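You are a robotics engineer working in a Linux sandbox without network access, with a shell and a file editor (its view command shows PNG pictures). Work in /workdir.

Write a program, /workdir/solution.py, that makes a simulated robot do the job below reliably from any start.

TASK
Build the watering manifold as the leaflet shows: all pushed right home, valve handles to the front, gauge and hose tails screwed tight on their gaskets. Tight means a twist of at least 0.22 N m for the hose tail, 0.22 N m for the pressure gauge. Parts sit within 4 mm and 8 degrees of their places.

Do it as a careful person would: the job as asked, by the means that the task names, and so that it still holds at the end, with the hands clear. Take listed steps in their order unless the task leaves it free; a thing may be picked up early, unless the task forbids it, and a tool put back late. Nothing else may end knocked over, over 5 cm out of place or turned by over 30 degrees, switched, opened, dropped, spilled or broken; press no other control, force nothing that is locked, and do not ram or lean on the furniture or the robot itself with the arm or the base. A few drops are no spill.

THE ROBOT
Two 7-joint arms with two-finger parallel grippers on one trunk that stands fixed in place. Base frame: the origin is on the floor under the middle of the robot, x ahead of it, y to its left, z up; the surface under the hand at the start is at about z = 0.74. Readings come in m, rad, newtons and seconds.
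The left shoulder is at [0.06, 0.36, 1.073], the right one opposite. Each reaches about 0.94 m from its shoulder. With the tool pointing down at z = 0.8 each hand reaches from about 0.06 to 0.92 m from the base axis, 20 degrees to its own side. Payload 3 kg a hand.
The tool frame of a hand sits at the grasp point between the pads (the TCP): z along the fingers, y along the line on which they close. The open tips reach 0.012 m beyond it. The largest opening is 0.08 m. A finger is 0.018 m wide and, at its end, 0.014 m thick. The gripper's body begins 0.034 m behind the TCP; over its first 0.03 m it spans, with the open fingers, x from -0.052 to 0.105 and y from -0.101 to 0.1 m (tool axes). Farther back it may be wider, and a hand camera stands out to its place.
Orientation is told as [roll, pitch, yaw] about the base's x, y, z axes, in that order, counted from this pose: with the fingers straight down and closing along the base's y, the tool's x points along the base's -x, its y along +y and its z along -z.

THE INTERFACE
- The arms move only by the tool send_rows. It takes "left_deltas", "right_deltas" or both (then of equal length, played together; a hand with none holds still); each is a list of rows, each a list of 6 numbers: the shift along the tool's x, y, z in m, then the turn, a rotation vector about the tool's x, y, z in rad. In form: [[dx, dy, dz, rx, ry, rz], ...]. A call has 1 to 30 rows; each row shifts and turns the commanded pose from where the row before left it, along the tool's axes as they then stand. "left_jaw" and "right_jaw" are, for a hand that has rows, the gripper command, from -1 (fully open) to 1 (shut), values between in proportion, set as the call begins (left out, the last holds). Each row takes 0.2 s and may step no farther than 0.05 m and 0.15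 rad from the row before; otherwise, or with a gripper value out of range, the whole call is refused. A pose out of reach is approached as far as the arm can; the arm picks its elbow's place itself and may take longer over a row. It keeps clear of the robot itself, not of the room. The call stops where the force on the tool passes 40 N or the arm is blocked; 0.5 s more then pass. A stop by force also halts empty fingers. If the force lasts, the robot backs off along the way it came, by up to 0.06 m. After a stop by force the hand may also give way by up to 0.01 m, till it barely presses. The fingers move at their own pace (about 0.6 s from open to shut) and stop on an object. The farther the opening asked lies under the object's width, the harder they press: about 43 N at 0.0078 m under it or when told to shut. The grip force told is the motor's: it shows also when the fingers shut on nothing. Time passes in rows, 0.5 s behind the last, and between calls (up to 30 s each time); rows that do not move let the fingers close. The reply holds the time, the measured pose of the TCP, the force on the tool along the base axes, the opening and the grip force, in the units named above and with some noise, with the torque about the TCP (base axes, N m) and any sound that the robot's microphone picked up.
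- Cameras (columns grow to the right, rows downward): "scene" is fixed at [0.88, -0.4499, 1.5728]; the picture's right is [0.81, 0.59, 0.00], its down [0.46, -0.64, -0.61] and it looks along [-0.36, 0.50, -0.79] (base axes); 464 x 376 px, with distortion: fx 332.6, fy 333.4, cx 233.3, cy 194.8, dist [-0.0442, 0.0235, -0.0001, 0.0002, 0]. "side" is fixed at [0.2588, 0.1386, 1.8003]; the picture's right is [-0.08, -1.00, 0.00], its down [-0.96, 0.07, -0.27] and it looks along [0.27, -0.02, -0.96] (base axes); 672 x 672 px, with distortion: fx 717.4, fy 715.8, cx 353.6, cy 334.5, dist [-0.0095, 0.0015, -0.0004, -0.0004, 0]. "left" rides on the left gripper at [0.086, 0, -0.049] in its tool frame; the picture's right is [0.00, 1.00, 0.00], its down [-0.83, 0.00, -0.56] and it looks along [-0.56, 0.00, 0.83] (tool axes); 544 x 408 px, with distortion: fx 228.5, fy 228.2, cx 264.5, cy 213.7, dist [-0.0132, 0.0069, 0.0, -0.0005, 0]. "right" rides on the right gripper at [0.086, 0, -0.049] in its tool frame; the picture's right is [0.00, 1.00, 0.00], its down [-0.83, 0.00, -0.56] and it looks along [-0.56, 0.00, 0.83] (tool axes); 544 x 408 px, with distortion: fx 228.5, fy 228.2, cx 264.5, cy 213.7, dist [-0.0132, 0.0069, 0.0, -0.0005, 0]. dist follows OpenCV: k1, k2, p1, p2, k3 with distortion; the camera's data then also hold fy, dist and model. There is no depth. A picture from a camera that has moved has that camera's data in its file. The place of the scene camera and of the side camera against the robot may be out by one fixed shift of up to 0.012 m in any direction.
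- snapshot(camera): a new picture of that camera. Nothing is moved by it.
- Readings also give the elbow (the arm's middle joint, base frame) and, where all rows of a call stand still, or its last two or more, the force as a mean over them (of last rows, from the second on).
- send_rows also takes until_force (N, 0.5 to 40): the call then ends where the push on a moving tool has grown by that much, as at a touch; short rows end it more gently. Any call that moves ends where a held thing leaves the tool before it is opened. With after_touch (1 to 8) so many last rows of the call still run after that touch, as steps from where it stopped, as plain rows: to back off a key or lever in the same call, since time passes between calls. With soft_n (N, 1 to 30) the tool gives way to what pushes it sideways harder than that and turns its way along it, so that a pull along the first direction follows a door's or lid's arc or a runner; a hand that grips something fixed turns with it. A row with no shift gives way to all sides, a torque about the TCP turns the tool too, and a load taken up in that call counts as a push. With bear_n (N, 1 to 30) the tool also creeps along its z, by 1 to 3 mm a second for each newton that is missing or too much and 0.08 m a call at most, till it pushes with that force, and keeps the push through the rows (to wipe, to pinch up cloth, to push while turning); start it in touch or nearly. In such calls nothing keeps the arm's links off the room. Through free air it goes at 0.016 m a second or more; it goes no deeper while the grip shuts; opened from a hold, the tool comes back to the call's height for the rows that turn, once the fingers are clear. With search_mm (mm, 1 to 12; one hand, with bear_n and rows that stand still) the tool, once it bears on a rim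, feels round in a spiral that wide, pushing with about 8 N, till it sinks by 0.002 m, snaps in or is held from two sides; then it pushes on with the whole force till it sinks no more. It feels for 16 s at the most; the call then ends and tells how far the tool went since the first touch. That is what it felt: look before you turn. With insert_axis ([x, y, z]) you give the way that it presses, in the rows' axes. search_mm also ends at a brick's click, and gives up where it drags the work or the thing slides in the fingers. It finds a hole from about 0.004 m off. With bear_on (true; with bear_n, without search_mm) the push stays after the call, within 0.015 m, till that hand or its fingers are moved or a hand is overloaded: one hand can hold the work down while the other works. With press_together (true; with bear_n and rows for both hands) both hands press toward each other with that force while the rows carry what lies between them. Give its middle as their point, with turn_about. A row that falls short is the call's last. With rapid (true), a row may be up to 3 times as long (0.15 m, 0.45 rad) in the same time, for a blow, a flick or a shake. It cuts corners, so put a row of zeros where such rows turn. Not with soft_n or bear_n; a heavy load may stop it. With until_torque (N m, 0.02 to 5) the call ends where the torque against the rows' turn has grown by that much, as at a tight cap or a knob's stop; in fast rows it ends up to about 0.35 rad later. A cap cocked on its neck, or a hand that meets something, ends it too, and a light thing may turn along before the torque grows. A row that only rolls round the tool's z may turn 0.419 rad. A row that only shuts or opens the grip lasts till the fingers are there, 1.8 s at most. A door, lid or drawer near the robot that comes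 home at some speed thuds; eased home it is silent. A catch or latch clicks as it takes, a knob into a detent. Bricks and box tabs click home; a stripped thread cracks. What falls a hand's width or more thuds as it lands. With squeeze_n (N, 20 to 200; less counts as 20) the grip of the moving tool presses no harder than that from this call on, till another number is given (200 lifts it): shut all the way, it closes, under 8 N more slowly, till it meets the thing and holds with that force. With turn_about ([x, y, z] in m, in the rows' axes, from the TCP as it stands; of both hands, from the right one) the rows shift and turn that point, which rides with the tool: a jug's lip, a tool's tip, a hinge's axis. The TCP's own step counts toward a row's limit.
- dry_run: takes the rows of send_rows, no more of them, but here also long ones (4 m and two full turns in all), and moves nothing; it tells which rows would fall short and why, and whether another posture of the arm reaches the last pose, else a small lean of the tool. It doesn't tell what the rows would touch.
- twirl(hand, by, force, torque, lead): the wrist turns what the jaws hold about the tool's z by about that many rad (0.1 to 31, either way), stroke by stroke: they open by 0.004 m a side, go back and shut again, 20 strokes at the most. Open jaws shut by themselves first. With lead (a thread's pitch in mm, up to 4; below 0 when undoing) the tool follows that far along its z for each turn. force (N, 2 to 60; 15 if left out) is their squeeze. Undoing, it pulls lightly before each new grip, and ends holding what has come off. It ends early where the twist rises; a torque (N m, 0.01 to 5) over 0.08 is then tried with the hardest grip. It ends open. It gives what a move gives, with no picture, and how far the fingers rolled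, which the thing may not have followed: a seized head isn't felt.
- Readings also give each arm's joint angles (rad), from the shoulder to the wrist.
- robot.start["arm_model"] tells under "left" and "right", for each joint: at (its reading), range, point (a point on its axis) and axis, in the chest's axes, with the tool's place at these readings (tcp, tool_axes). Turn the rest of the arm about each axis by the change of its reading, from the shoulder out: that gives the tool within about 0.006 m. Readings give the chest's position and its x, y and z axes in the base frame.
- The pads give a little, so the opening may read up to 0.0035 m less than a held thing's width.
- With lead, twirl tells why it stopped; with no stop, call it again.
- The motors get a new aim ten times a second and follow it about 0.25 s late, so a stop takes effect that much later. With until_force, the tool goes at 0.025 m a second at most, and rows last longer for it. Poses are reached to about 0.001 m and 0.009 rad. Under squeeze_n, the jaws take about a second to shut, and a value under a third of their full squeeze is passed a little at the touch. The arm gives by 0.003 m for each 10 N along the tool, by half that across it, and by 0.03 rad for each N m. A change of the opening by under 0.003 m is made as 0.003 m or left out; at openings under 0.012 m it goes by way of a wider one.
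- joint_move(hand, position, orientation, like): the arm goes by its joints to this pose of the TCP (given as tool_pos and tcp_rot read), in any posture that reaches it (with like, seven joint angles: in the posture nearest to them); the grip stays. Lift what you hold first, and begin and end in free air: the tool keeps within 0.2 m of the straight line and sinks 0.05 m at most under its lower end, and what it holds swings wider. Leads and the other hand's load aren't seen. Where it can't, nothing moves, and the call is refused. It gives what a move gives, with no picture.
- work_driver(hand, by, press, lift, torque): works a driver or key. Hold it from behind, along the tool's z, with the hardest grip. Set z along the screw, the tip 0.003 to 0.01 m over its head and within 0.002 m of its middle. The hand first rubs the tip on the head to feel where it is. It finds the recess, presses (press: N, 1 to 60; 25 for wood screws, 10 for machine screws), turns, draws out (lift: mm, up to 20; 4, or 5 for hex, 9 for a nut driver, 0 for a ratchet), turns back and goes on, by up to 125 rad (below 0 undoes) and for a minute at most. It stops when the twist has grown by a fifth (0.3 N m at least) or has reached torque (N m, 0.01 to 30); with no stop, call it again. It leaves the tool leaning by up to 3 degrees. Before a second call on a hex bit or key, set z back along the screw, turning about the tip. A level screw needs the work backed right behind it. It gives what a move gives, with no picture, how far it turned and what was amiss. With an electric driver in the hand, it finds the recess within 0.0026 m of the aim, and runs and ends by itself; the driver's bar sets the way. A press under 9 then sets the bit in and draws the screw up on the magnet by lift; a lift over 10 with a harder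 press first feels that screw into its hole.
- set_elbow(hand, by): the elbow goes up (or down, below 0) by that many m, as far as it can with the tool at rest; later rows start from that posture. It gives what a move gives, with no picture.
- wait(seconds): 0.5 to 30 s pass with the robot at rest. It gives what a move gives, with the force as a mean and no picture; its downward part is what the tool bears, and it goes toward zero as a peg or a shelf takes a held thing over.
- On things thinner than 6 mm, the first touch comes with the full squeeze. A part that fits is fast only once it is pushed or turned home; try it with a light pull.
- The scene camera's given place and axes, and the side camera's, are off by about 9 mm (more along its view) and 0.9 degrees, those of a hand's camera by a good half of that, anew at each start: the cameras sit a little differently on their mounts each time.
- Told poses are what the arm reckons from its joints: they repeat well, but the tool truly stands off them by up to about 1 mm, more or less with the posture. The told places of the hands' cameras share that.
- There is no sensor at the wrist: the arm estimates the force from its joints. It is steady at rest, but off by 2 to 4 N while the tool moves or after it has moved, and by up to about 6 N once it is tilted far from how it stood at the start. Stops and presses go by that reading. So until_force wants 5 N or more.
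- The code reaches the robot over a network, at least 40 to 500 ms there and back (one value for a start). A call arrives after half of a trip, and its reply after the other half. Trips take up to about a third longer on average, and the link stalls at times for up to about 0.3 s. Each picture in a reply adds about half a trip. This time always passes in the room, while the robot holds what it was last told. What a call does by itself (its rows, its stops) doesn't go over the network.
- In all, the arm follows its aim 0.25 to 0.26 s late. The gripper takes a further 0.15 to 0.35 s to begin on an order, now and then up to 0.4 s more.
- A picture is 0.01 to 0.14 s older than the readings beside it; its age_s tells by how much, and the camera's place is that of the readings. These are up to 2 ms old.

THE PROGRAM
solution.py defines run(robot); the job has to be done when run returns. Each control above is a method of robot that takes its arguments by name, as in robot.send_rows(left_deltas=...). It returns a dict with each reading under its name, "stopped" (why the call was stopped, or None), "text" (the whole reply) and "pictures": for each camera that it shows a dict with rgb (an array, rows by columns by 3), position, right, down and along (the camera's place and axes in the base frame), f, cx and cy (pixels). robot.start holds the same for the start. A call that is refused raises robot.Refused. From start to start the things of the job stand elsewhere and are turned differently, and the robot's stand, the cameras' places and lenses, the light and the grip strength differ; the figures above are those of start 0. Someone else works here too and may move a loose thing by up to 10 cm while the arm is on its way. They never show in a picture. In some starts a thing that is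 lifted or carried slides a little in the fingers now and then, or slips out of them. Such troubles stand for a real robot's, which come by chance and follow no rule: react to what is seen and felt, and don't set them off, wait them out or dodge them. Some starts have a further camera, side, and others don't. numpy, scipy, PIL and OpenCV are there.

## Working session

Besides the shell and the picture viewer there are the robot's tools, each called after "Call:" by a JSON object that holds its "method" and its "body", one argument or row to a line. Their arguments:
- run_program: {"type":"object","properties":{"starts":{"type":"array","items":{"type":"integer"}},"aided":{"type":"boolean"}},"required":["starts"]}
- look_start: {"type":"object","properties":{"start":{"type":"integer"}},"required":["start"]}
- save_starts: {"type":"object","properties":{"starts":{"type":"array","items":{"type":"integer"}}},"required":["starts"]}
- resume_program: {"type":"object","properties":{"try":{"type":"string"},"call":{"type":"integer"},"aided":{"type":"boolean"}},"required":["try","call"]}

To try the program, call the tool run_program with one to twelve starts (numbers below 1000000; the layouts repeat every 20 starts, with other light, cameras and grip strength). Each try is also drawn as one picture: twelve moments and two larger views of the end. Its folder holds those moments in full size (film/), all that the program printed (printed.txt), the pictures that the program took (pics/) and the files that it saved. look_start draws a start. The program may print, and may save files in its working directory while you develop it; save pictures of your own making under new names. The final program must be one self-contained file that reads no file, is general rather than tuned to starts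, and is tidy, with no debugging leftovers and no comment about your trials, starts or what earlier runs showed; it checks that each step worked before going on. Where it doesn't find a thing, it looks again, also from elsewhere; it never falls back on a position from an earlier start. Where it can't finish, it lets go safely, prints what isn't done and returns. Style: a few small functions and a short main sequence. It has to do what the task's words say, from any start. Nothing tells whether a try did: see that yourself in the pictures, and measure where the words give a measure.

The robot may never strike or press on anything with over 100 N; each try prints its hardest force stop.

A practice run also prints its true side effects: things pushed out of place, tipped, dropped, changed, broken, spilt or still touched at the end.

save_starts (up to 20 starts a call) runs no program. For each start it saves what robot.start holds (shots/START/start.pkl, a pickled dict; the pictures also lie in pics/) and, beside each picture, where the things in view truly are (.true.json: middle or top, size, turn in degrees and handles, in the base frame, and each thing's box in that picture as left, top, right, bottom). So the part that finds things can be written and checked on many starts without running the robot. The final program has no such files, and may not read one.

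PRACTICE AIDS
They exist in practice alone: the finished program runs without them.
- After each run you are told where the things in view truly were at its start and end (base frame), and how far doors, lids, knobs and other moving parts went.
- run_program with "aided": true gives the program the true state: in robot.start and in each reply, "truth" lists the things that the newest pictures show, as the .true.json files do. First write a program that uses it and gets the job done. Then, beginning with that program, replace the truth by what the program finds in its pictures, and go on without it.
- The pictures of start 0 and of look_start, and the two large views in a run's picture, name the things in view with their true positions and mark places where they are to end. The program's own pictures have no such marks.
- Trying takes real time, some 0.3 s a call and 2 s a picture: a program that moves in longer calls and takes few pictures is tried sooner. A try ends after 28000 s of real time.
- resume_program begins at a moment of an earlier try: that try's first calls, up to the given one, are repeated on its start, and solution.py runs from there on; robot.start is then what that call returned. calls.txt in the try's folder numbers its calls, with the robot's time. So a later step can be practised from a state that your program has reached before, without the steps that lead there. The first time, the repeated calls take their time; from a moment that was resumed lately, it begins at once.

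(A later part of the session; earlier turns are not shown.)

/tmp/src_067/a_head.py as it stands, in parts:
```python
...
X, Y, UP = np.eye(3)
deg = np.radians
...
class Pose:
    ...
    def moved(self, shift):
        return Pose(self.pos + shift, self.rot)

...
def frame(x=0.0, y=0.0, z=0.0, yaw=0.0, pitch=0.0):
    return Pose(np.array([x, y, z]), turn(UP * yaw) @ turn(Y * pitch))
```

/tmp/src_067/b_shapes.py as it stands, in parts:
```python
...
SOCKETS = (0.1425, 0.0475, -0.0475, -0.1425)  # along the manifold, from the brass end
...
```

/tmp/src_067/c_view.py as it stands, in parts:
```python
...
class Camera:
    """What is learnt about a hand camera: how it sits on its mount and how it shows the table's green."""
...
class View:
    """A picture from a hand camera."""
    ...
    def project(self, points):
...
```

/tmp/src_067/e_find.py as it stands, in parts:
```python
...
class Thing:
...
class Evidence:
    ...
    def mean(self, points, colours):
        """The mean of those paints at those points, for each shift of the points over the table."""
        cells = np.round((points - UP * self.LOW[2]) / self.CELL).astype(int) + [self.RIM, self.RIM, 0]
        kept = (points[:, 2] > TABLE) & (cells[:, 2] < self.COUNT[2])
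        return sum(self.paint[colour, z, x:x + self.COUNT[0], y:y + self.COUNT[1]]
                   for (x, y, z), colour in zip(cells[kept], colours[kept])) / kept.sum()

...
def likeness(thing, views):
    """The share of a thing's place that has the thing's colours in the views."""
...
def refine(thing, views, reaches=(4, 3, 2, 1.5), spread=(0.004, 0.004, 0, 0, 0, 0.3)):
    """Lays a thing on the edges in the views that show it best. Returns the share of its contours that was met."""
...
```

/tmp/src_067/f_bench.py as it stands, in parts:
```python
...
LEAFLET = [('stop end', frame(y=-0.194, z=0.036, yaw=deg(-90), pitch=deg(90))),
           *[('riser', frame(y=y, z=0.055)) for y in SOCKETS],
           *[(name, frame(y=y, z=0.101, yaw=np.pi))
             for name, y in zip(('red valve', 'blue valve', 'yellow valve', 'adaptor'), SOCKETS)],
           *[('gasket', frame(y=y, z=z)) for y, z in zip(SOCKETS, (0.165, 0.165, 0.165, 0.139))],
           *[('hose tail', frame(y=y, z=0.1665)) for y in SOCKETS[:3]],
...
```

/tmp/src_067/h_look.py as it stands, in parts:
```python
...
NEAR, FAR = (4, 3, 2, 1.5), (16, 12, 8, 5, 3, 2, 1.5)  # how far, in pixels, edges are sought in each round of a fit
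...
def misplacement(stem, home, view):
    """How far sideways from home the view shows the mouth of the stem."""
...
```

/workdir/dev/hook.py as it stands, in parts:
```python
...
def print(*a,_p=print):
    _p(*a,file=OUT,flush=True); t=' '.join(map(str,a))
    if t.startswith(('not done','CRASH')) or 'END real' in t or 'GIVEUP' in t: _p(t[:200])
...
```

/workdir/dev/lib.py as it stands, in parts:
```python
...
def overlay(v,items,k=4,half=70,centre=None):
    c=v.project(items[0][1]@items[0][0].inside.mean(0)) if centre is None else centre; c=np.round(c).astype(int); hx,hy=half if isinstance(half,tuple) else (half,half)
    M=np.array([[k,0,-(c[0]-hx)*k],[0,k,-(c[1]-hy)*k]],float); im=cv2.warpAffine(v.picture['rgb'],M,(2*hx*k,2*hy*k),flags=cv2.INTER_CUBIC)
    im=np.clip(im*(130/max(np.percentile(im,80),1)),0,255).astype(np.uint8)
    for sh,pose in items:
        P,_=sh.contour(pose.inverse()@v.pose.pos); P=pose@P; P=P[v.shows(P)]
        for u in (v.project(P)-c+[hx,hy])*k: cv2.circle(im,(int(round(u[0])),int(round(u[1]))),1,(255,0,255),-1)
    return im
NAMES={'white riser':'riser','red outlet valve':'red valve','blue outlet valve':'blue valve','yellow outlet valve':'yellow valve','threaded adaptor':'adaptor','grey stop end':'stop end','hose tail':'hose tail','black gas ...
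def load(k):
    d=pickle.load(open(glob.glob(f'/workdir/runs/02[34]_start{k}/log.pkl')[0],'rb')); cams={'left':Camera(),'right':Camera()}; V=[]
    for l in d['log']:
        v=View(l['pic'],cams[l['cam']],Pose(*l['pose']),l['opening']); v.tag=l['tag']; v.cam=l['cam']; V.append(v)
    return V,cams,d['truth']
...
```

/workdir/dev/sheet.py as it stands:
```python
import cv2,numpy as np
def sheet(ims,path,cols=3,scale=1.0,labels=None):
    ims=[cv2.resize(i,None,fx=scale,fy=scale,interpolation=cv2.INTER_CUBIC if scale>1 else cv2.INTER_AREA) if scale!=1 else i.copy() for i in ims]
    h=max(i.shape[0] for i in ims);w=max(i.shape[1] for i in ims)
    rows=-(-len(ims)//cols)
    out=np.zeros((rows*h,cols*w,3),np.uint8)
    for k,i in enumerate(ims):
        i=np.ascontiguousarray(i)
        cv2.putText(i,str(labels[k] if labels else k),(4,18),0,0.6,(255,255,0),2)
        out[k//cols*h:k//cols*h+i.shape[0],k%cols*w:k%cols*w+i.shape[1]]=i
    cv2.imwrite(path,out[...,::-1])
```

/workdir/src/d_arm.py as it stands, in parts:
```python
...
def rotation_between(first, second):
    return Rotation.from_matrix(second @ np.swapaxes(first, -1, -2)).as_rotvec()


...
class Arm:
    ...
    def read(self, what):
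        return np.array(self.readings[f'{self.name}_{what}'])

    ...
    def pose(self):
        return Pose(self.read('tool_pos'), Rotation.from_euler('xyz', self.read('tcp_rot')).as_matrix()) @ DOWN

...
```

View /workdir/v/a.png

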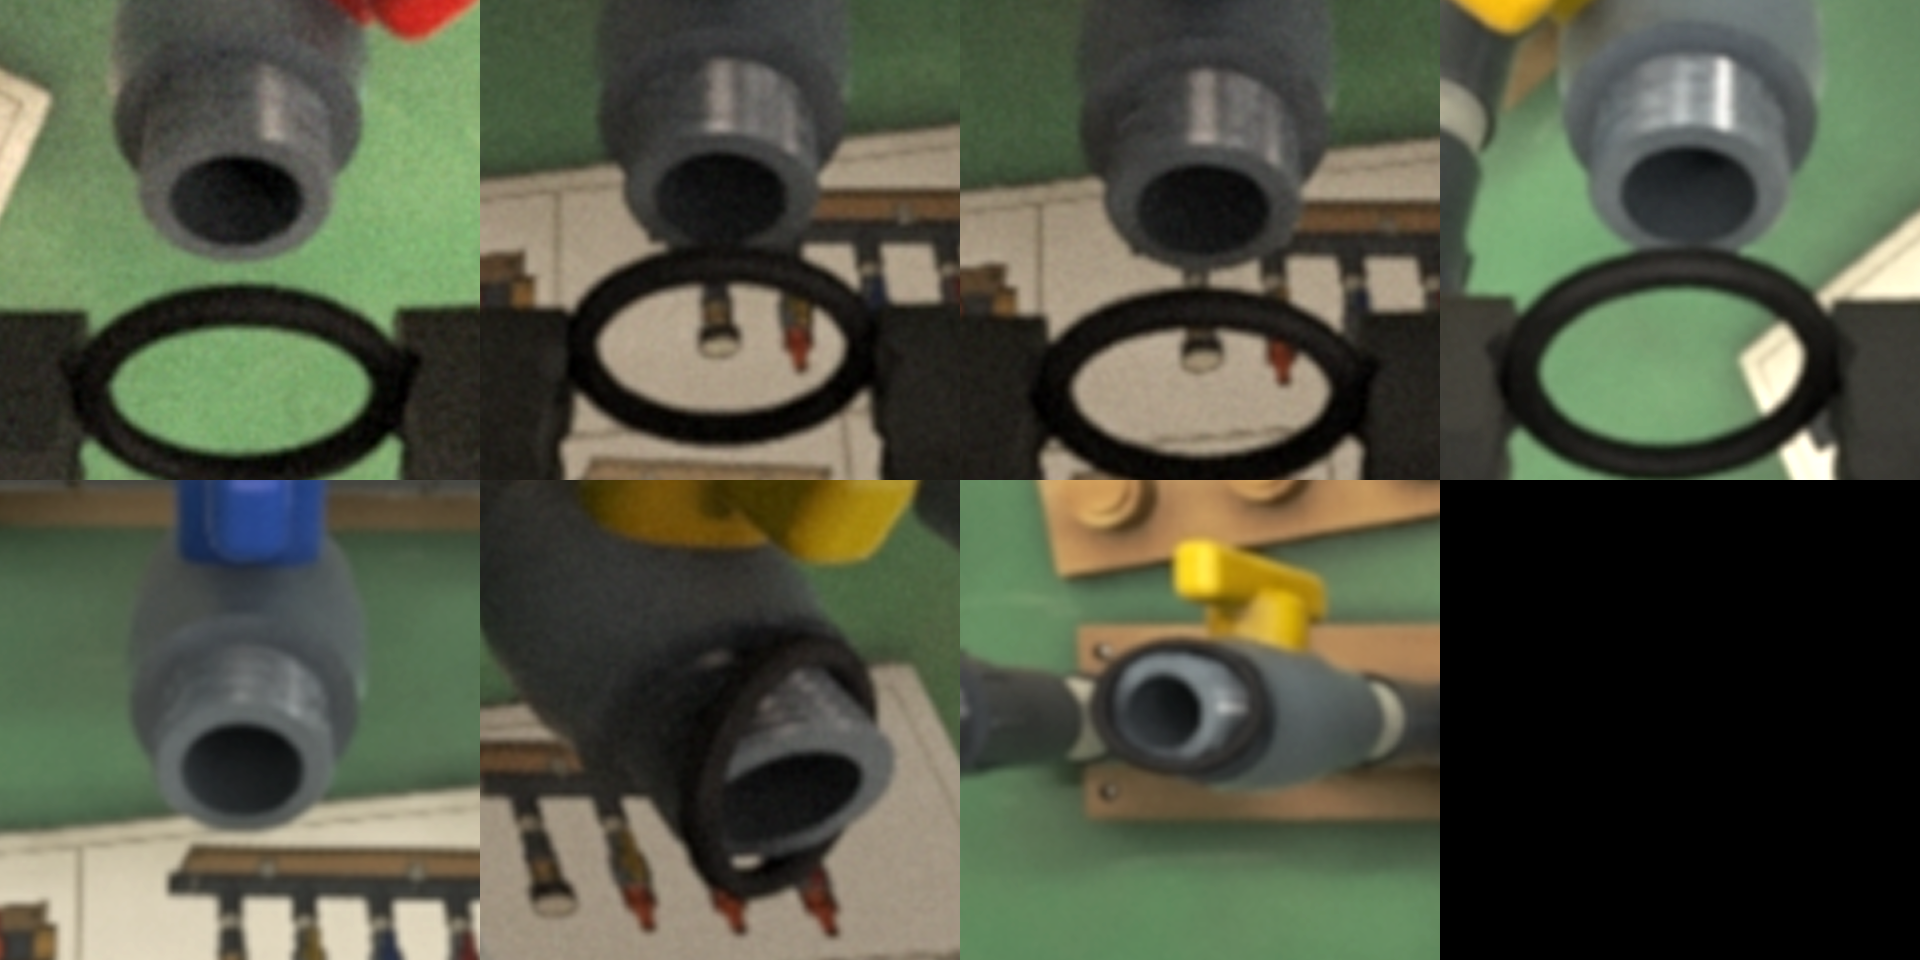

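```bash
cd /workdir; for d in runs/06[4-8]_start*; do echo "== $d $(grep '^ *[0-9]* #[0-9]* cal' $d/full.txt | sed -E 's/.*cal (left|right) ([0-9]+) met ([0-9.]+) (\[[^]]*\]).*/\1 \3 \4/' | tr '\n' ' ')"; awk '/STEP 9 /{f=1} /STEP 13/{f=0} f' $d/full.txt | grep -E "lay_gasket gasket|misplacement|send_rows|ring slide|fitting" | sed -E 's/^ *[0-9]+ #[0-9]+ +//; s/lay_gasket gasket (left|right).*yaws [-0-9]+ ([-0-9]+).*/\n\1 y\2/; s/v[0-9]+ misplacement [a-z]+ ?[a-z]* met ([0-9.]+) (\[[^]]*\]).*/mis \2/; s/send_rows [a-z]+ \[ *[-0-9.]+ +[-0-9.]+ +([0-9.]+) *\].*/z\1/; s/v[0-9]+ ring slide ([-0-9inf]+).*/s\1/' | tr '\n' ' ' | sed -E 's/ (left|right) y/\n  \1 y/g; s/ +/ /g'; echo; done
```

```text
== runs/064_start28 right 0.76 [-0.6  1.2  0.2  4.6  2.8 -0.3] left 0.76 [-3.4  3.5 -4.9 -1.7 -7.7 -3. ] 

 left y14 s-1 s0 mis [ 0.4 0.4 -0. ] z919.2 
 right y14 s-1 s0 mis [-0.4 0.8 0. ] z918.9 
 right y44 s0 s0 mis [-0.2 1.1 -0. ] z918.9 
 right y-30 s-1 s-1 mis [0.3 0.3 0. ] z893. 
== runs/064_start43 right 0.73 [-2.8 -1.3  0.3 -1.5 -3.7 -3.3] left 0.77 [ 8.2 -5.8 10.   1.5  3.6 -8.2] 

 left y14 s-1 s-1 mis [-0.4 -0.1 0. ] z918.9 
 left y-45 s-1 s-1 mis [-0.8 0.8 0. ] z919. 
 right y44 s-1 s0 mis [-0.3 -1.1 0. ] z932.1 z931.3 z918.6 
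 right y59 s-1 s0 mis [1.1 1.6 0. ] z905.7 z892.7 
== runs/064_start45 right 0.73 [-4.3 -1.9  0.3  3.9  2.  15.2] left 0.77 [ 9.2 -0.6 -2.7  1.8 -0.5 -7.9] 

 right y44 s-2 s1 mis [ 0.9 -0.4 0. ] z928.2 z918.9 
 left y-45 s1 s1 mis [-0.2 0.2 0. ] z918.8 
 left y-45 s-1 s-2 mis [-0.4 -0.2 0. ] z919. 
 right y29 s6 fitting the gasket: the gasket could not be held lightly mis [1.9 0.6 0. ] 
 right y29 s-1 s0 mis [2. 0.7 0. ] z892.6 
== runs/064_start47 right 0.76 [-5.8  2.   4.2 -1.7 -1.9 -8.4] left 0.77 [-3.6  0.4 -2.8 -6.5  0.4  4. ] 

 right y0 s-1 s1 mis [ 3.5 -1.4 0. ] z918.8 
 left y-44 s0 s1 mis [-1.6 1.4 0. ] z921.1 z932.6 z931.6 z918.7 
 right y15 z766. z765.9 s0 s1 mis [ 1.8 -0.3 0. ] z920.8 
 left y-29 s-2 s-1 mis [-1. -0.2 0. ] z892.6 
== runs/065_start28 

== runs/066_start29 right 0.73 [11.1 -1.9  6.7 -6.3  0.9  6. ] left 0.74 [ -2.8   6.7 -25.8  -0.5   4.1  -8.9] 

 left y-44 s-2 s-1 mis [0.2 0.1 0. ] z919.5 
 left y-44 s-2 s-1 mis [-0.9 -0. 0. ] z918.3 
 right y-14 s-1 s-1 mis [-0.7 -0.5 0. ] z918.7 
 right y30 s-1 s0 mis [-1.6 -0.3 0. ] z892.6 
== runs/066_start30 right 0.75 [ 3.3 -5.8 -3.5 -0.2 -1.3 -2.6] left 0.76 [-5.   1.7 -5.2 -1.9 -1.3 -4.6] 

 right y15 s1 s1 mis [ 2.5 0.7 -0. ] z929.3 z919.2 
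 left y-44 s-2 s-2 mis [ 0. 0.8 -0. ] z918.8 
 right y15 s-1 s-1 mis [ 2. 0.6 -0. ] z929.5 z919.2 
 right y30 s0 s0 mis [ 0.7 0.5 -0. ] z906. z893. 
== runs/066_start31 right 0.79 [ 3.1  7.1  3.4 -1.7  0.3 -7.2] left 0.78 [ 3.6  4.2  4.2  0.2 -0.9 -5. ] 

 left y14 s-2 s0 mis [-0. 0.2 0. ] z918.3 
 right y44 s2 s2 mis [-3.7 -2. 0. ] z919.3 
 right y14 s-1 s-1 mis [-0.8 -0.1 0. ] z918.5 
 right y29 s0 s0 mis [-0. -0.4 0. ] z892.3 
== runs/066_start32 right 0.77 [ 3.5  2.8 -2.2 -0.3 -4.1 -5.1] left 0.78 [ 0.6  0.3  2.  -4.1 -1.8  0.6] 

 left y15 s-1 s0 mis [ 0.1 0.6 -0. ] z919. 
 left y-14 s0 s-1 mis [ 0.1 -0.2 0. ] z919.2 
 right y15 s-1 s0 mis [ 1. -0.6 0. ] z919.1 
 right y-59 s-1 s-1 mis [-0.2 -1.1 -0. ] z893.1 
== runs/067_start33 right 0.76 [ 6.6 -6.6 -8.5 -2.  -2.   9.9] left 0.74 [ 0.8  1.5  3.3  1.4 -0.4 -5.8] 

 right y15 s0 s0 mis [ 0. -0.8 0. ] z919. 
 left y-14 s2 s3 mis [-0.2 -0.9 -0. ] z918.8 
 left y-44 s-1 s0 mis [ 1.1 -1.2 -0. ] z929.2 z919. 
 right y45 s0 s0 mis [-0.3 -0.5 -0. ] z893. 
== runs/067_start34 right 0.78 [-1.2  2.3  2.5 -3.7  3.7 -9.2] left 0.77 [6.4 6.  0.9 3.3 3.3 3.8] 

 left y-45 s-1 s-1 mis [-1.8 1.2 0. ] z921.8 z932.5 z931.5 z932.3 z919.1 
 left y-30 s-2 s1 mis [-1.1 0.4 0. ] z919.4 
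 right y44 s0 s1 mis [-2.2 0.5 0. ] z931.7 z929. z919.2 
 right y59 s0 s0 mis [-1.6 0.8 0. ] z893.4 
== runs/067_start35 right 0.77 [-7.  -0.1 -4.7  3.1  9.   4.2] left 0.77 [-1.4  6.5  9.9  3.8 -0.9 -1.2] 

 left y-14 s-1 s-1 mis [-0. -0.1 -0. ] z919.2 
 right y45 s-1 s-1 mis [-1.5 -1.5 -0. ] z919.7 
 right y15 s-1 s0 mis [-0.5 -0.3 -0. ] z919.5 
 right y60 s-2 s0 mis [-0.7 -0.5 -0. ] z893.5 
== runs/067_start36 right 0.77 [  0.6   0.6 -10.1   2.5   0.8  -0.3] left 0.78 [-3.3 -0.7 -8.7 -3.3 -0.8 -5.1] 

 left y14 s0 s1 mis [-0.8 -0.3 0. ] z931.9 z918.7 
 left y-15 s0 s1 mis [-0.7 0.3 0. ] z918.5 
 left y-45 s-1 s-1 mis [ 1.1 -1.6 0. ] z929. z918.5 
 right y29 s-1 s-1 mis [ 1.7 -2.2 0. ] z893.2 
== runs/068_start37 right 0.74 [-4.9 -3.4 -0.8  1.7  1.6 -2.1] left 0.76 [-0.5 -3.7 -7.7 -2.6 -3.6  3.6] 

== runs/068_start38 right 0.75 [-1.1  6.3  6.8  1.9 -4.2 -5.2] left 0.74 [-4.9  1.9 -1.1  2.8  2.7 -3.1] 

 right y44 s-1 s-1 mis [ 0.9 0.3 -0. ] z918.4 
 right y0 s-1 s4 mis [ 3.4 -0.1 -0. ] z932.6 z921. z914.8 fitting the gasket: the gasket is not on the spigot mis [ 1.9 -0.2 -0. ] z915.1 
 right y0 s0 s-1 mis [ 3.1 -0.2 -0. ] z930. z918.5 
 left y-45 s1 s1 mis [-1.4 1. 0. ] z919.3 fitting the gasket: the gasket is not seen where it should be mis [ 0.7 0.9 -0. ] fitting the gasket: no gasket is in sight mis [ 1. 0.2 -0. ] z889. fitting the gasket: no gasket is in sight mis [ 1.3 0.8 -0. ] fitting the gasket: the gasket is not seen where it should be mis [ 1.1 0.9 -0. ] fitting the gasket: no gasket is in sight mis [ 1.5 0.8 -0. ] fitting the gasket: no gasket is in sight mis [ 1.1 0.5 -0. ] z889.3 fitting the gasket: the gasket is not seen where it should be mis [ 0.4 0.9 -0. ] z889.1 fitting the gasket: no gasket is in sight mis [ 0.7 0.7 -0. ] z889. fitting the gasket: no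 gasket is in sight mis [ 0.9 0.7 -0. ] z889.2 fitting the gasket: the gasket is not seen where it should be mis [ 0.9 0.2 -0. ] fitting the gasket: no gasket is in sight mis [ 1.1 0.9 -0. ] z889.2 fitting the gasket: no gasket is in sight not done: fitting the gasket, and what comes after it 
== runs/068_start39 right 0.78 [ 4.4  4.6  0.4  2.1 -0.4  0.1] left 0.76 [-11.8  -1.3   8.1   4.   -7.1  -9. ] 

== runs/068_start40 right 0.71 [ 2.  -5.9  4.5  1.9 -0.7 12.4] left 0.72 [-2.5 -1.8  5.9  0.7  7.  -2.1] 

 left y-45 s-2 s-1 mis [-0.3 0.4 0. ] z918.9 
 left y-45 s-1 s0 mis [-0.6 0.4 0. ] z931.9 z918.9 
 right y44 s-1 s-1 mis [ 0.2 -0.3 0. ] z918.4 
 right y29 s-1 s0 mis [ 1. -0. 0.] z892.8 
```

```bash
cd /workdir; cat > /tmp/t2.py <<'P'
exec(open('/workdir/dev/lib.py').read())
import os
out=[]
for d in sorted(glob.glob('runs/0[456][4-8]_start*')):
    d=os.path.basename(d)
    if not os.path.exists(f'runs/{d}/state09.pkl') or not os.path.exists(f'runs/{d}/log.pkl') or int(d[:3]) not in (47,58,64,66,67,68): continue
    L=pickle.load(open(f'runs/{d}/log.pkl','rb')); s=pickle.load(open(f'runs/{d}/state09.pkl','rb'))
    for i,l in enumerate(L):
        if l['tag'] in('line_up','feel_for_gasket'):
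            out.append(dict(run=d,i=i,l=l,parts=s['parts'],fix=s['fix'],prev=[m for m in L[:i] if m['tag']=='take'][-1]['fits'],prevtruth=[m for m in L[:i] if m['tag']=='take'][-1]['truth'],last=L[-1]['truth']))
pickle.dump(out,open('/tmp/lineups.pkl','wb')); print(len(out))
P
python /tmp/t2.py; ls -la /tmp/lineups.pkl
```

```text
300
-rw-r--r-- 1 agent agent 98336126 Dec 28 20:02 /tmp/lineups.pkl
```

```bash
cd /workdir; cat > /tmp/t3.py <<'P'
exec(open('/workdir/dev/lib.py').read())
O=pickle.load(open('/tmp/lineups.pkl','rb'))
def mk(o):
    l=o['l']; c=Camera(); c.mount,c.green=l['mount'],l['green']
    return View(dict(l['pic'],rgb=cv2.imdecode(l['png'],1)),c,Pose(*l['pose']),l['opening'])
keep=[]
for o in O:
    if o['l']['tag']!='line_up' or o['prev'][0][0]!='gasket': continue
    M=Pose(*o['fix'][0][1:]); tool=Pose(*o['l']['pose'])
    k=np.argmin([np.linalg.norm((M@np.array([0,y,0])-tool.pos)[:2]) for y in SOCKETS])
    o['stem']=(LEAFLET[5+k][0],(M@LEAFLET[5+k][1]).pos,(M@LEAFLET[5+k][1]).rot); o['home']=((M@LEAFLET[9+k][1]).pos,(M@LEAFLET[9+k][1]).rot)
    keep.append(o)
pickle.dump(keep,open('/tmp/ringups.pkl','wb')); print(len(keep))
ims=[]
for o in keep:
    if (o['run'],o['i']) in (('068_start38',76),('068_start38',90),('068_start38',93),('068_start38',73)) :
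        v=mk(o); stem=Thing(o['stem'][0],Pose(*o['stem'][1:]),True,True); seen=replace(stem); met=refine(seen,[v],NEAR,(0.0015,0.0015,0.0005,0.03,0.03,0.15))
        print(o['i'],met,(seen.pose.pos-stem.pose.pos)*1000,np.degrees(rotation_between(stem.pose.rot,seen.pose.rot)))
        c=v.project(stem.pose@np.array([0.005,0,0.058]))
        ims.append(np.vstack([overlay(v,[(stem.shape,p)],k=4,half=(60,75),centre=c) for p in (stem.pose,seen.pose)]))
cv2.imwrite('v/a.png',np.hstack(ims)[...,::-1])
P
python /tmp/t3.py
```

```text
68
73 0.57040113 [ 0.1184  0.3855 -0.4344] [ 0.0335  0.6122 -0.6479]
76 0.67547596 [ 0.6519  0.3882 -0.4809] [ 0.0388  1.0977 -0.5002]
90 0.6489445 [ 0.858   0.3039 -0.2034] [ 0.0345  0.636  -0.5804]
93 0.5620213 [-0.408   0.3591  0.6492] [-0.2165  0.0899  0.5549]
```

View /workdir/v/a.png

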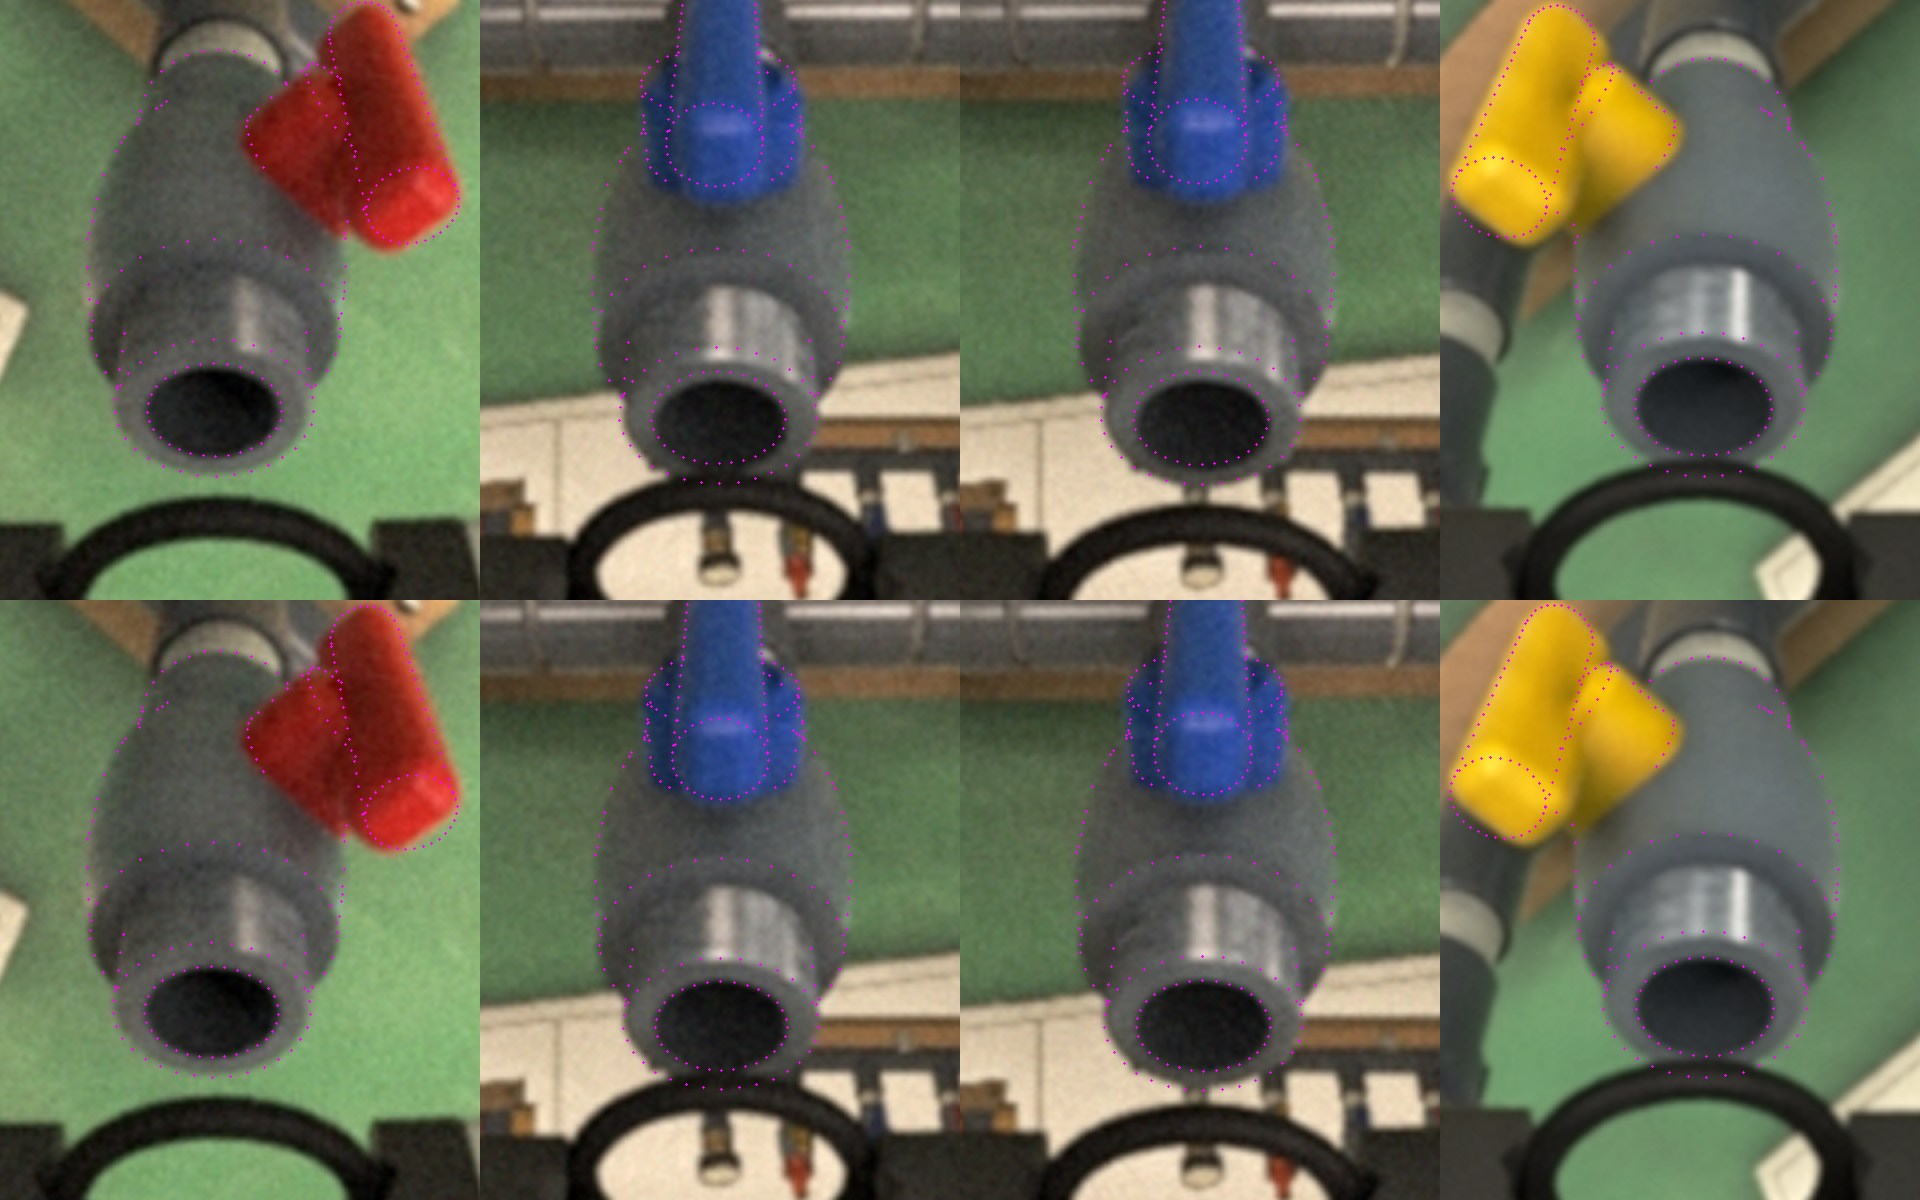

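```bash
cd /workdir; grep -E "STEP|misplacement" runs/068_start38/full.txt | head -30 | cut -c1-150; cat > /tmp/t4.py <<'P'
exec(open('/workdir/dev/lib.py').read())
O=pickle.load(open('/tmp/ringups.pkl','rb'))
def mk(o):
    l=o['l']; c=Camera(); c.mount,c.green=l['mount'],l['green']
    return View(dict(l['pic'],rgb=cv2.imdecode(l['png'],1)),c,Pose(*l['pose']),l['opening'])
TN={'red valve':'red outlet valve','blue valve':'blue outlet valve','yellow valve':'yellow outlet valve','adaptor':'threaded adaptor'}
R=[]
for o in O:
    v=mk(o); home=Pose(*o['home']); stem=Thing(o['stem'][0],Pose(*o['stem'][1:]),True,True)
    bel=[Pose(p,r) for n,p,r,f in o['parts'] if n==stem.name][0]
    new=misplacement(stem,home,v); old=misplacement(replace(stem,pose=bel),home,v)
    T=o['l']['truth']
    t=[t for t in T if t['name']==TN[stem.name]][0]; c=np.array(t['centre']); 
    if 'valve' in stem.name: c=c-frame(yaw=deg(t['yaw']-90)).rot[:,0]*0.0105
    ring=max([np.array(t['centre']) for t in T if 'gasket' in t['name']],key=lambda c:-np.linalg.norm(c-v.tool.pos))
    if np.pi-v.tool.tilt>0.02: continue
    ro=ring-v.tool.pos; st=c-home.pos
    # ring fit in hand
    g=Thing('gasket',frame(*v.tool.pos).moved(-UP*0.005)); 
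    sl=max(np.arange(-2,16)/1000,key=lambda s:likeness(Thing('gasket',g.pose.moved(-UP*s)),[v]))
    g.pose=g.pose.moved(-UP*sl); met=refine(g,[v],NEAR,(0.001,0.001,0.001,0.05,0.05,0))
    fr=g.pose.pos-v.tool.pos
    f=lambda x:(x@v.tool.rot)[:2]*1000
    R.append(np.r_[f(st),f(ro),f(old),f(new),f(fr),met])
    print(o['run'],o['i'],'stem',f(st).round(1),'ring',f(ro).round(1),'old',f(old).round(1),'new',f(new).round(1),'ringfit',f(fr).round(1),'%.2f'%met,'z %.1f/%.1f'%(fr[2]*1000,ro[2]*1000))
R=np.array(R); need=R[:,0:2]-R[:,2:4]
for n,e in (('none',0*need),('old',R[:,4:6]),('new',R[:,6:8]),('half',R[:,6:8]/2),('new-ringfit',R[:,6:8]-R[:,8:10])): print(n,'mean',(e-need).mean(0),'rms',np.sqrt(((e-need)**2).mean(0)),'max',np.abs(e-need).max(0))
P
python /tmp/t4.py | tail -45
```

```text
  94 #43 STEP 0 stop end
 146 #56   v22 misplacement manifold met 0.41 [ 2.1 -0.  -0.7] 
 181 #71 STEP 1 riser
 202 #83   v26 misplacement manifold met 0.73 [ 0.3  0.1 -0. ] 
 217 #90 STEP 2 riser
 237 #101   v30 misplacement manifold met 0.68 [0.6 0.1 0. ] 
 251 #108 STEP 3 riser
 276 #120   v34 misplacement manifold met 0.60 [-0.3  0.5  0. ] 
 302 #135 STEP 4 riser
 325 #147   v38 misplacement manifold met 0.57 [0.2 0.7 0. ] 
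 342 #155 STEP 5 red valve
 363 #167   v42 misplacement riser met 0.42 [-1.8  0.7  0. ] true [0.568, 0.143, 0.83] y-150 t0
 484 #225 STEP 6 blue valve
 504 #237   v61 misplacement riser met 0.60 [-1.5  0.4 -0. ] true [0.568, 0.047, 0.83] y1 t0
 522 #245 STEP 7 yellow valve
 554 #259   v65 misplacement riser met 0.60 [ 1.1 -0.4 -0. ] true [0.568, -0.048, 0.83] y45 t0
 578 #273 STEP 8 adaptor
 601 #286   v69 misplacement riser met 0.62 [ 1.4 -0.5  0. ] true [0.568, -0.143, 0.83] y0 t0
 618 #295 STEP 9 gasket
 698 #344   v73 misplacement red valve met 0.57 [ 0.9  0.3 -0. ] true [0.558, 0.142, 0.879] y-90 t0
 723 #356 STEP 10 gasket
 845 #433   v76 misplacement blue valve met 0.68 [ 3.4 -0.1 -0. ] true [0.557, 0.047, 0.879] y-91 t0
 912 #465   v77 misplacement blue valve met 0.67 [ 1.9 -0.2 -0. ] true [0.558, 0.048, 0.879] y-91 t0
1035 #531   v90 misplacement blue valve met 0.65 [ 3.1 -0.2 -0. ] true [0.557, 0.048, 0.879] y-91 t0
1076 #554 STEP 11 gasket
1143 #594   v93 misplacement yellow valve met 0.56 [-1.4  1.   0. ] true [0.557, -0.048, 0.879] y-90 t0
1175 #612 STEP 12 gasket
1208 #627   v95 misplacement adaptor met 0.66 [ 0.7  0.9 -0. ] true [0.568, -0.142, 0.866] y-97 t0
1294 #665   v106 misplacement adaptor met 0.68 [ 1.   0.2 -0. ] true [0.568, -0.143, 0.866] y-97 t0
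1385 #708   v117 misplacement adaptor met 0.66 [ 1.3  0.8 -0. ] true [0.568, -0.142, 0.866] y-97 t0
064_start47 78 stem [0.3 0.3] ring [1.1 0.4] old [ 2.1 -0.1] new [1.1 0.1] ringfit [ 1.1 -0.2] 0.74 z -5.8/-5.2
064_start47 81 stem [ 0.1 -0.5] ring [3.1 0.2] old [-1.7 -0.7] new [-2.2 -1. ] ringfit [1.  0.4] 0.81 z -5.5/-5.0
064_start47 84 stem [-0.7 -0.2] ring [-0.2 -0.1] old [ 0.7 -0.7] new [-0.6 -0.2] ringfit [ 0.4 -0.1] 0.80 z -4.1/-4.3
066_start29 73 stem [-2.3  0.3] ring [-0.2  0.6] old [-0.1  0.1] new [-1.1 -0. ] ringfit [ 0.3 -0.3] 0.71 z -5.2/-4.6
066_start29 76 stem [-1.5 -0.5] ring [-0.1 -0.2] old [ 0.6 -0.6] new [-0.5 -0.6] ringfit [0.9 0.1] 0.77 z -3.7/-4.4
066_start29 79 stem [ 0.1 -1.9] ring [0.6 0.4] old [ 0.5 -0.6] new [ 0.6 -0.2] ringfit [-0.2  0.1] 0.71 z -4.5/-4.3
066_start29 82 stem [1.2 0.1] ring [ 0.6 -0.7] old [1.6 0.6] new [1.5 0.9] ringfit [0.9 0. ] 0.71 z -4.5/-5.1
066_start30 63 stem [0.1 0. ] ring [2.1 0.2] old [-2.6  0. ] new [-1.6 -0. ] ringfit [0.3 0.5] 0.72 z -6.2/-6.1
066_start30 66 stem [-1.1  0. ] ring [ 0.1 -0.3] old [0.6 0.6] new [0.1 0.3] ringfit [ 1.2 -0.3] 0.83 z -3.3/-4.8
066_start30 69 stem [ 0.4 -0.4] ring [1.5 0.2] old [-2.1  0.1] new [-1.1 -0.2] ringfit [ 0.7 -0. ] 0.75 z -4.2/-4.9
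066_start30 72 stem [-0.   0.2] ring [2.3 0.8] old [-0.9  0.1] new [-1.6 -0.2] ringfit [0.8 0.7] 0.80 z -4.6/-5.4
066_start31 71 stem [ 1.2 -0.4] ring [ 0.4 -0.7] old [-0.   0.2] new [0.1 0.2] ringfit [0.4 0. ] 0.75 z -5.3/-5.6
066_start31 74 stem [0.6 0.5] ring [-0.7 -1. ] old [4.  1.2] new [2.1 0.9] ringfit [1.5 0.2] 0.83 z -5.7/-6.4
066_start31 77 stem [ 0.8 -0.7] ring [-0.7 -0.8] old [0.8 0.2] new [ 2.5 -0.2] ringfit [0.2 0.9] 0.81 z -4.2/-4.9
066_start31 80 stem [ 0.1 -0.8] ring [-0.1 -0.6] old [ 0.2 -0.3] new [1.9 0.3] ringfit [1.1 0.6] 0.84 z -4.6/-5.5
066_start32 60 stem [0.6 0.4] ring [0.1 1.3] old [-0.3  0.6] new [0.  0.1] ringfit [0.4 0.5] 0.76 z -4.6/-4.8
066_start32 63 stem [1.  0.9] ring [1.3 1.1] old [-0.1 -0.2] new [0.6 0.2] ringfit [0.2 0.2] 0.82 z -5.0/-5.4
066_start32 66 stem [0.6 0.8] ring [0.5 0.3] old [-0.8 -0.8] new [-0.6 -0.9] ringfit [ 0.8 -0.1] 0.73 z -4.9/-5.2
066_start32 69 stem [ 0.3 -0.3] ring [ 1.2 -0.6] old [-0.8 -0.8] new [-1.4 -0.7] ringfit [ 0.3 -0.1] 0.74 z -4.2/-5.2
067_start33 60 stem [ 0.2 -0.4] ring [ 0.4 -0.2] old [ 0.2 -0.8] new [ 0.5 -0.9] ringfit [ 0.1 -0.4] 0.66 z -5.4/-5.8
067_start33 63 stem [ 0.2 -0.7] ring [-0.1 -0. ] old [-0.  -0.9] new [-1.  -0.4] ringfit [ 1.1 -0.3] 0.58 z -7.7/-8.9
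067_start33 66 stem [ 0.3 -0.4] ring [ 0.3 -0.2] old [-1.6 -0.1] new [-0.9  0. ] ringfit [0.5 0.8] 0.58 z -4.7/-5.0
067_start33 69 stem [-0.   0.5] ring [-0.2 -0.1] old [ 0.6 -0.1] new [ 0.9 -0. ] ringfit [0.4 0. ] 0.70 z -5.0/-4.7
067_start34 90 stem [ 1.5 -0.6] ring [ 1.8 -0.6] old [ 2.1 -0.4] new [ 0.6 -0. ] ringfit [0.3 0.7] 0.75 z -4.6/-4.7
067_start34 93 stem [ 1.3 -0.9] ring [ 2. -0.] old [ 1.2 -0.2] new [1.  0.2] ringfit [ 0.8 -0.7] 0.74 z -5.8/-6.1
067_start34 96 stem [1.4 0.7] ring [ 1.2 -0.6] old [1.2 2. ] new [1.6 1.7] ringfit [0.8 0.7] 0.76 z -5.6/-5.5
067_start34 99 stem [0.7 0.7] ring [0.5 0.5] old [0.1 1.8] new [0.3 1.9] ringfit [0.3 1.1] 0.78 z -5.2/-5.0
067_start35 102 stem [0.9 0.4] ring [ 0.4 -0.7] old [-0.  -0.1] new [-0.1  0.5] ringfit [ 0.5 -0.3] 0.69 z -4.5/-5.1
067_start35 105 stem [1.1 0.2] ring [-1.1 -0.4] old [2.1 0. ] new [ 1.9 -0.2] ringfit [ 0.8 -0.2] 0.76 z -3.7/-4.7
067_start35 108 stem [ 1.3 -0. ] ring [ 0.5 -0.2] old [ 0.5 -0.2] new [ 0.8 -0.4] ringfit [ 1. -0.] 0.69 z -4.6/-5.3
067_start35 111 stem [0.9 0.6] ring [-0.3  0.1] old [0.8 0.3] new [1.1 0.5] ringfit [ 0.2 -0.3] 0.67 z -5.0/-4.6
067_start36 91 stem [ 0.  -0.7] ring [0.8 0. ] old [ 0.9 -0. ] new [ 0.8 -0.2] ringfit [1.7 0.4] 0.72 z -5.6/-6.5
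068_start38 73 stem [-0.  0.] ring [1.1 0.6] old [-0.9 -0.4] new [-0.9 -0.4] ringfit [-0.2  0.2] 0.67 z -4.5/-3.7
068_start38 76 stem [ 0.5 -0.3] ring [0.1 0.8] old [-3.4 -0.1] new [-2.1  0.3] ringfit [ 0.7 -0.2] 0.61 z -8.9/-9.8
068_start38 90 stem [0.4 0.9] ring [0.4 0.7] old [-3.1 -0.2] new [-1.7  0.3] ringfit [0.2 0.6] 0.60 z -4.1/-3.8
068_start38 93 stem [0.  0.1] ring [ 1.3 -0.3] old [ 1.8 -0.3] new [0.7 0.2] ringfit [ 0.6 -0.3] 0.58 z -5.9/-4.9
068_start40 60 stem [ 1.  -0.7] ring [ 0.2 -0.5] old [0.5 0.1] new [0.5 0.1] ringfit [0.3 0.1] 0.52 z -4.5/-4.3
068_start40 63 stem [ 0.3 -1.2] ring [ 0.9 -0.3] old [ 0.7 -0.2] new [ 0.9 -0.1] ringfit [ 0.7 -0.5] 0.62 z -4.9/-5.1
068_start40 66 stem [1.1 0. ] ring [-0.6 -0.5] old [ 0.1 -0.3] new [ 0. -0.] ringfit [0.8 0.8] 0.81 z -3.8/-4.5
068_start40 69 stem [-0.3  0.3] ring [ 0.  -0.3] old [-0.9 -0.5] new [-0.  -0.4] ringfit [-0.5 -0.6] 0.70 z -5.4/-5.4
none mean [-0.6912  0.9883] rms [8.2438 8.5305] max [65.8472 68.5333]
old mean [-0.6691  1.0347] rms [8.2783 8.619 ] max [65.7542 69.2421]
new mean [-0.6884  1.1648] rms [8.456  8.6741] max [67.6753 69.7103]
half mean [-0.6898  1.0765] rms [8.3299 8.5948] max [66.7612 69.1218]
new-ringfit mean [-1.3124  1.1316] rms [8.4184 8.8368] max [67.3846 71.0197]
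```

```bash
cd /workdir; cat >> /tmp/t4.py <<'P'
print('filtered')
ok=np.abs(need).max(1)<6; R=R[ok]; need=need[ok]; pickle.dump((R,need),open('/tmp/Rneed.pkl','wb'))
for n,e in (('none',0*need),('old',R[:,4:6]),('new',R[:,6:8]),('half',R[:,6:8]/2),('new-ringfit',R[:,6:8]-R[:,8:10])): print(n,len(R),'mean',(e-need).mean(0),'sd',(e-need).std(0),'max',np.abs(e-need).max(0))
for k in (0,1):
    A=np.c_[R[:,6+k],R[:,8+k],np.ones(len(R))]; x=np.linalg.lstsq(A,need[:,k],rcond=None)[0]; print(k,x,(A@x-need[:,k]).std())
P
python /tmp/t4.py | tail -8
```

```text
filtered
none 64 mean [ 0.3269 -0.0671] sd [1.0804 0.717 ] max [2.9713 2.3198]
old 64 mean [ 0.3479 -0.0311] sd [1.3867 0.7302] max [3.836 1.891]
new 64 mean [0.3582 0.0938] sd [0.9654 0.6912] max [2.4581 2.136 ]
half 64 mean [0.3426 0.0133] sd [0.8439 0.6093] max [2.094  2.2279]
new-ringfit 64 mean [-0.28    0.0396] sd [0.9749 0.7061] max [3.1392 2.0259]
0 [ 0.6051 -0.2523 -0.1848] 0.8308250086945459
1 [ 0.5819 -0.2905 -0.0108] 0.5952222712816325
```

```bash
cd /workdir; cp -r src /tmp/src_068; cat dev/mkbench.py dev/t_case.py; cat /tmp/sub.py; cat dev/drop.py; cat /tmp/cfg.py
```

```text
# collects the surveys of logged runs as detection cases
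exec(open('/workdir/dev/lib.py').read())
import re,os,collections
os.makedirs('/workdir/dev/cases',exist_ok=True)
for d in sys.argv[1:]:
    L=pickle.load(open(f'/workdir/runs/{d}/log.pkl','rb')); step=None; seen=collections.Counter()
    for line in open(f'/workdir/runs/{d}/full.txt'):
        m=re.search(r'STEP (\d+)',line)
        if m: step=int(m.group(1))
        m=re.search(r' survey .* v(\d+)$',line.strip())
        if m and step is not None:
            k=int(m.group(1)); ls=[l for l in L[k:k+10] if l['tag']=='look_from' and l['pose'][0][2]>1.03]; T={}
            for l in ls:
                for t in l['truth'] or []:
                    if t['name'] in NAMES: T[(t['name'],*np.round(np.array(t['centre'])/0.004))]=t
            U=[]
            for t in T.values():
                if not any(u['name']==t['name'] and np.linalg.norm(np.subtract(u['centre'],t['centre']))<0.012 for u in U): U.append(t)
            sig=tuple(sorted((t['name'],*np.round(np.array(t['centre'])/0.01)) for t in U)); seen[sig]+=1
            if seen[sig]<=2: pickle.dump(dict(run=d,step=step,logs=ls,truth=U),open(f'/workdir/dev/cases/{d}_v{k:03d}.pkl','wb'))
exec(open('/workdir/dev/lib.py').read())
import os
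names=sorted(f[:-4] for f in os.listdir('/workdir/dev/cases')); part=int(sys.argv[1]); pick=sys.argv[2:]
if pick: names=[n for n in names if any(p in n for p in pick)]
for name in names[part::2]:
    b,V,T=loadcase(name); t0=time.time(); E=Evidence(V); b.find_fixtures(E,known=b.fixtures[:1]); refine(b.fixtures[1],V,FAR); b.find_parts(E,V); out=[]; left=b.loose(); left=[p for p in left if not p.mounted]
    for u in T:
        if u['centre'][2]<0.7: continue
        c=[p for p in left if p.name==u['name'] and np.linalg.norm(centre(p)-u['centre'])<0.016]
        if not c: out.append('MISS %s %s t%d'%(u['name'],u['centre'],u['tilt'])); continue
        p=c[0]; left.remove(p); e=np.linalg.norm(centre(p)-u['centre'])*1000; dt=np.degrees(p.pose.tilt)-u['tilt']
        if p.name in ('riser','gasket'): dt=min(abs(dt),abs(180-np.degrees(p.pose.tilt)-u['tilt']))
        if e>6 or abs(dt)>12: out.append('off %s %.0fmm t%d/%d'%(p.name,e,np.degrees(p.pose.tilt),u['tilt']))
    out+=['FALSE %s %s t%d'%(p.name,np.round(centre(p),3).tolist(),np.degrees(p.pose.tilt)) for p in left if p.name!='gauge' or p.pose.tilt>0.1]
    if out and T: print(name[4:],'%.0fs'%(time.time()-t0),'; '.join(out),flush=True)
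def sub(f,a,b,n=1):
    s=open(f).read(); assert s.count(a)>=1,(f,a); assert n==0 or s.count(a)==n,(f,a,s.count(a)); open(f,'w').write(s.replace(a,b))
def between(f,a,b,new):
    s=open(f).read(); i=s.index(a); j=s.index(b,i) if b else len(s); open(f,'w').write(s[:i]+new+s[j:])
DROP={'rng':None,'left':None,'done':set(),'n':0}
_follow=Arm.follow
def follow(s,poses,opening=None,**o):
    plan=s.load
    if plan and DROP['left'] is not None and DROP['plan'] is plan and not plan.thing.mounted:
        for k,p in enumerate(poses):
            prev=poses[k-1] if k else s.aim; phase=DROP['phase']; d=np.linalg.norm((p.pos-plan.seat().pos)[:2]); up=p.pos[2]-(plan.thing.pose@plan.grip).pos[2]
            hit=up>DROP['left'] if phase==0 else (up>0.05 and d<DROP['left']) if phase==1 else d<0.002 and up>0.03
            if hit:
                DROP['left']=None
                if k: _follow(s,poses[:k],opening,**o)
                _follow(s,poses[k:k+3],min(float(s.read('width'))+0.012,0.08)); P('SAY DROP',plan.thing.name,'phase',phase,s.pose.pos*1000); s.jaws(0); s.readings['stopped']='TEST DROP'; return False
    return _follow(s,poses,opening,**o)
Arm.follow=follow
_take2=take
def take(bench,plan):
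    if DROP['rng'] is None: DROP['rng']=np.random.default_rng(int(bench.fixtures[0].pose.pos[0]*1e6)%10000+SEED)
    step=sum(p.fitted for p in bench.parts); r=DROP['rng']; DROP['left']=None
    if caller()!='shift_aside' and step not in DROP['done']:
        DROP['done'].add(step)
        if r.random()<RATE(step):
            ph=r.choice(3,p=[0.45,0.35,0.2]); DROP.update(phase=ph,plan=plan,left=r.uniform(0.03,0.13) if ph==0 else r.uniform(0.1,0.9)*np.linalg.norm((plan.thing.pose.pos-plan.goal.pos)[:2]))
    G['who']=caller(); _take2(bench,plan)
_fit2=fit
def fit(bench,name,place):
    try: _fit2(bench,name,place)
    except Trouble as t:
        P('SAY GIVEUP',t); GAVE.append(place.pos[1])
        if name=='stop end':
            bench.parts=[p for p in bench.parts if p.name!=name]+[Thing(name,bench.fixtures[0].pose@place,True,True)]
GAVE=[]
def main(robot):
    bench=Bench(robot); G['bench']=bench; persist(bench,'finding the parts',lambda:survey(bench))
    for name,place in LEAFLET[:LAST]:
        if place.pos[1] not in GAVE: fit(bench,name,place)
    for arm in bench.arms: park(bench,arm)
SEED=0; LAST=17; RATE=lambda step:0.45
```

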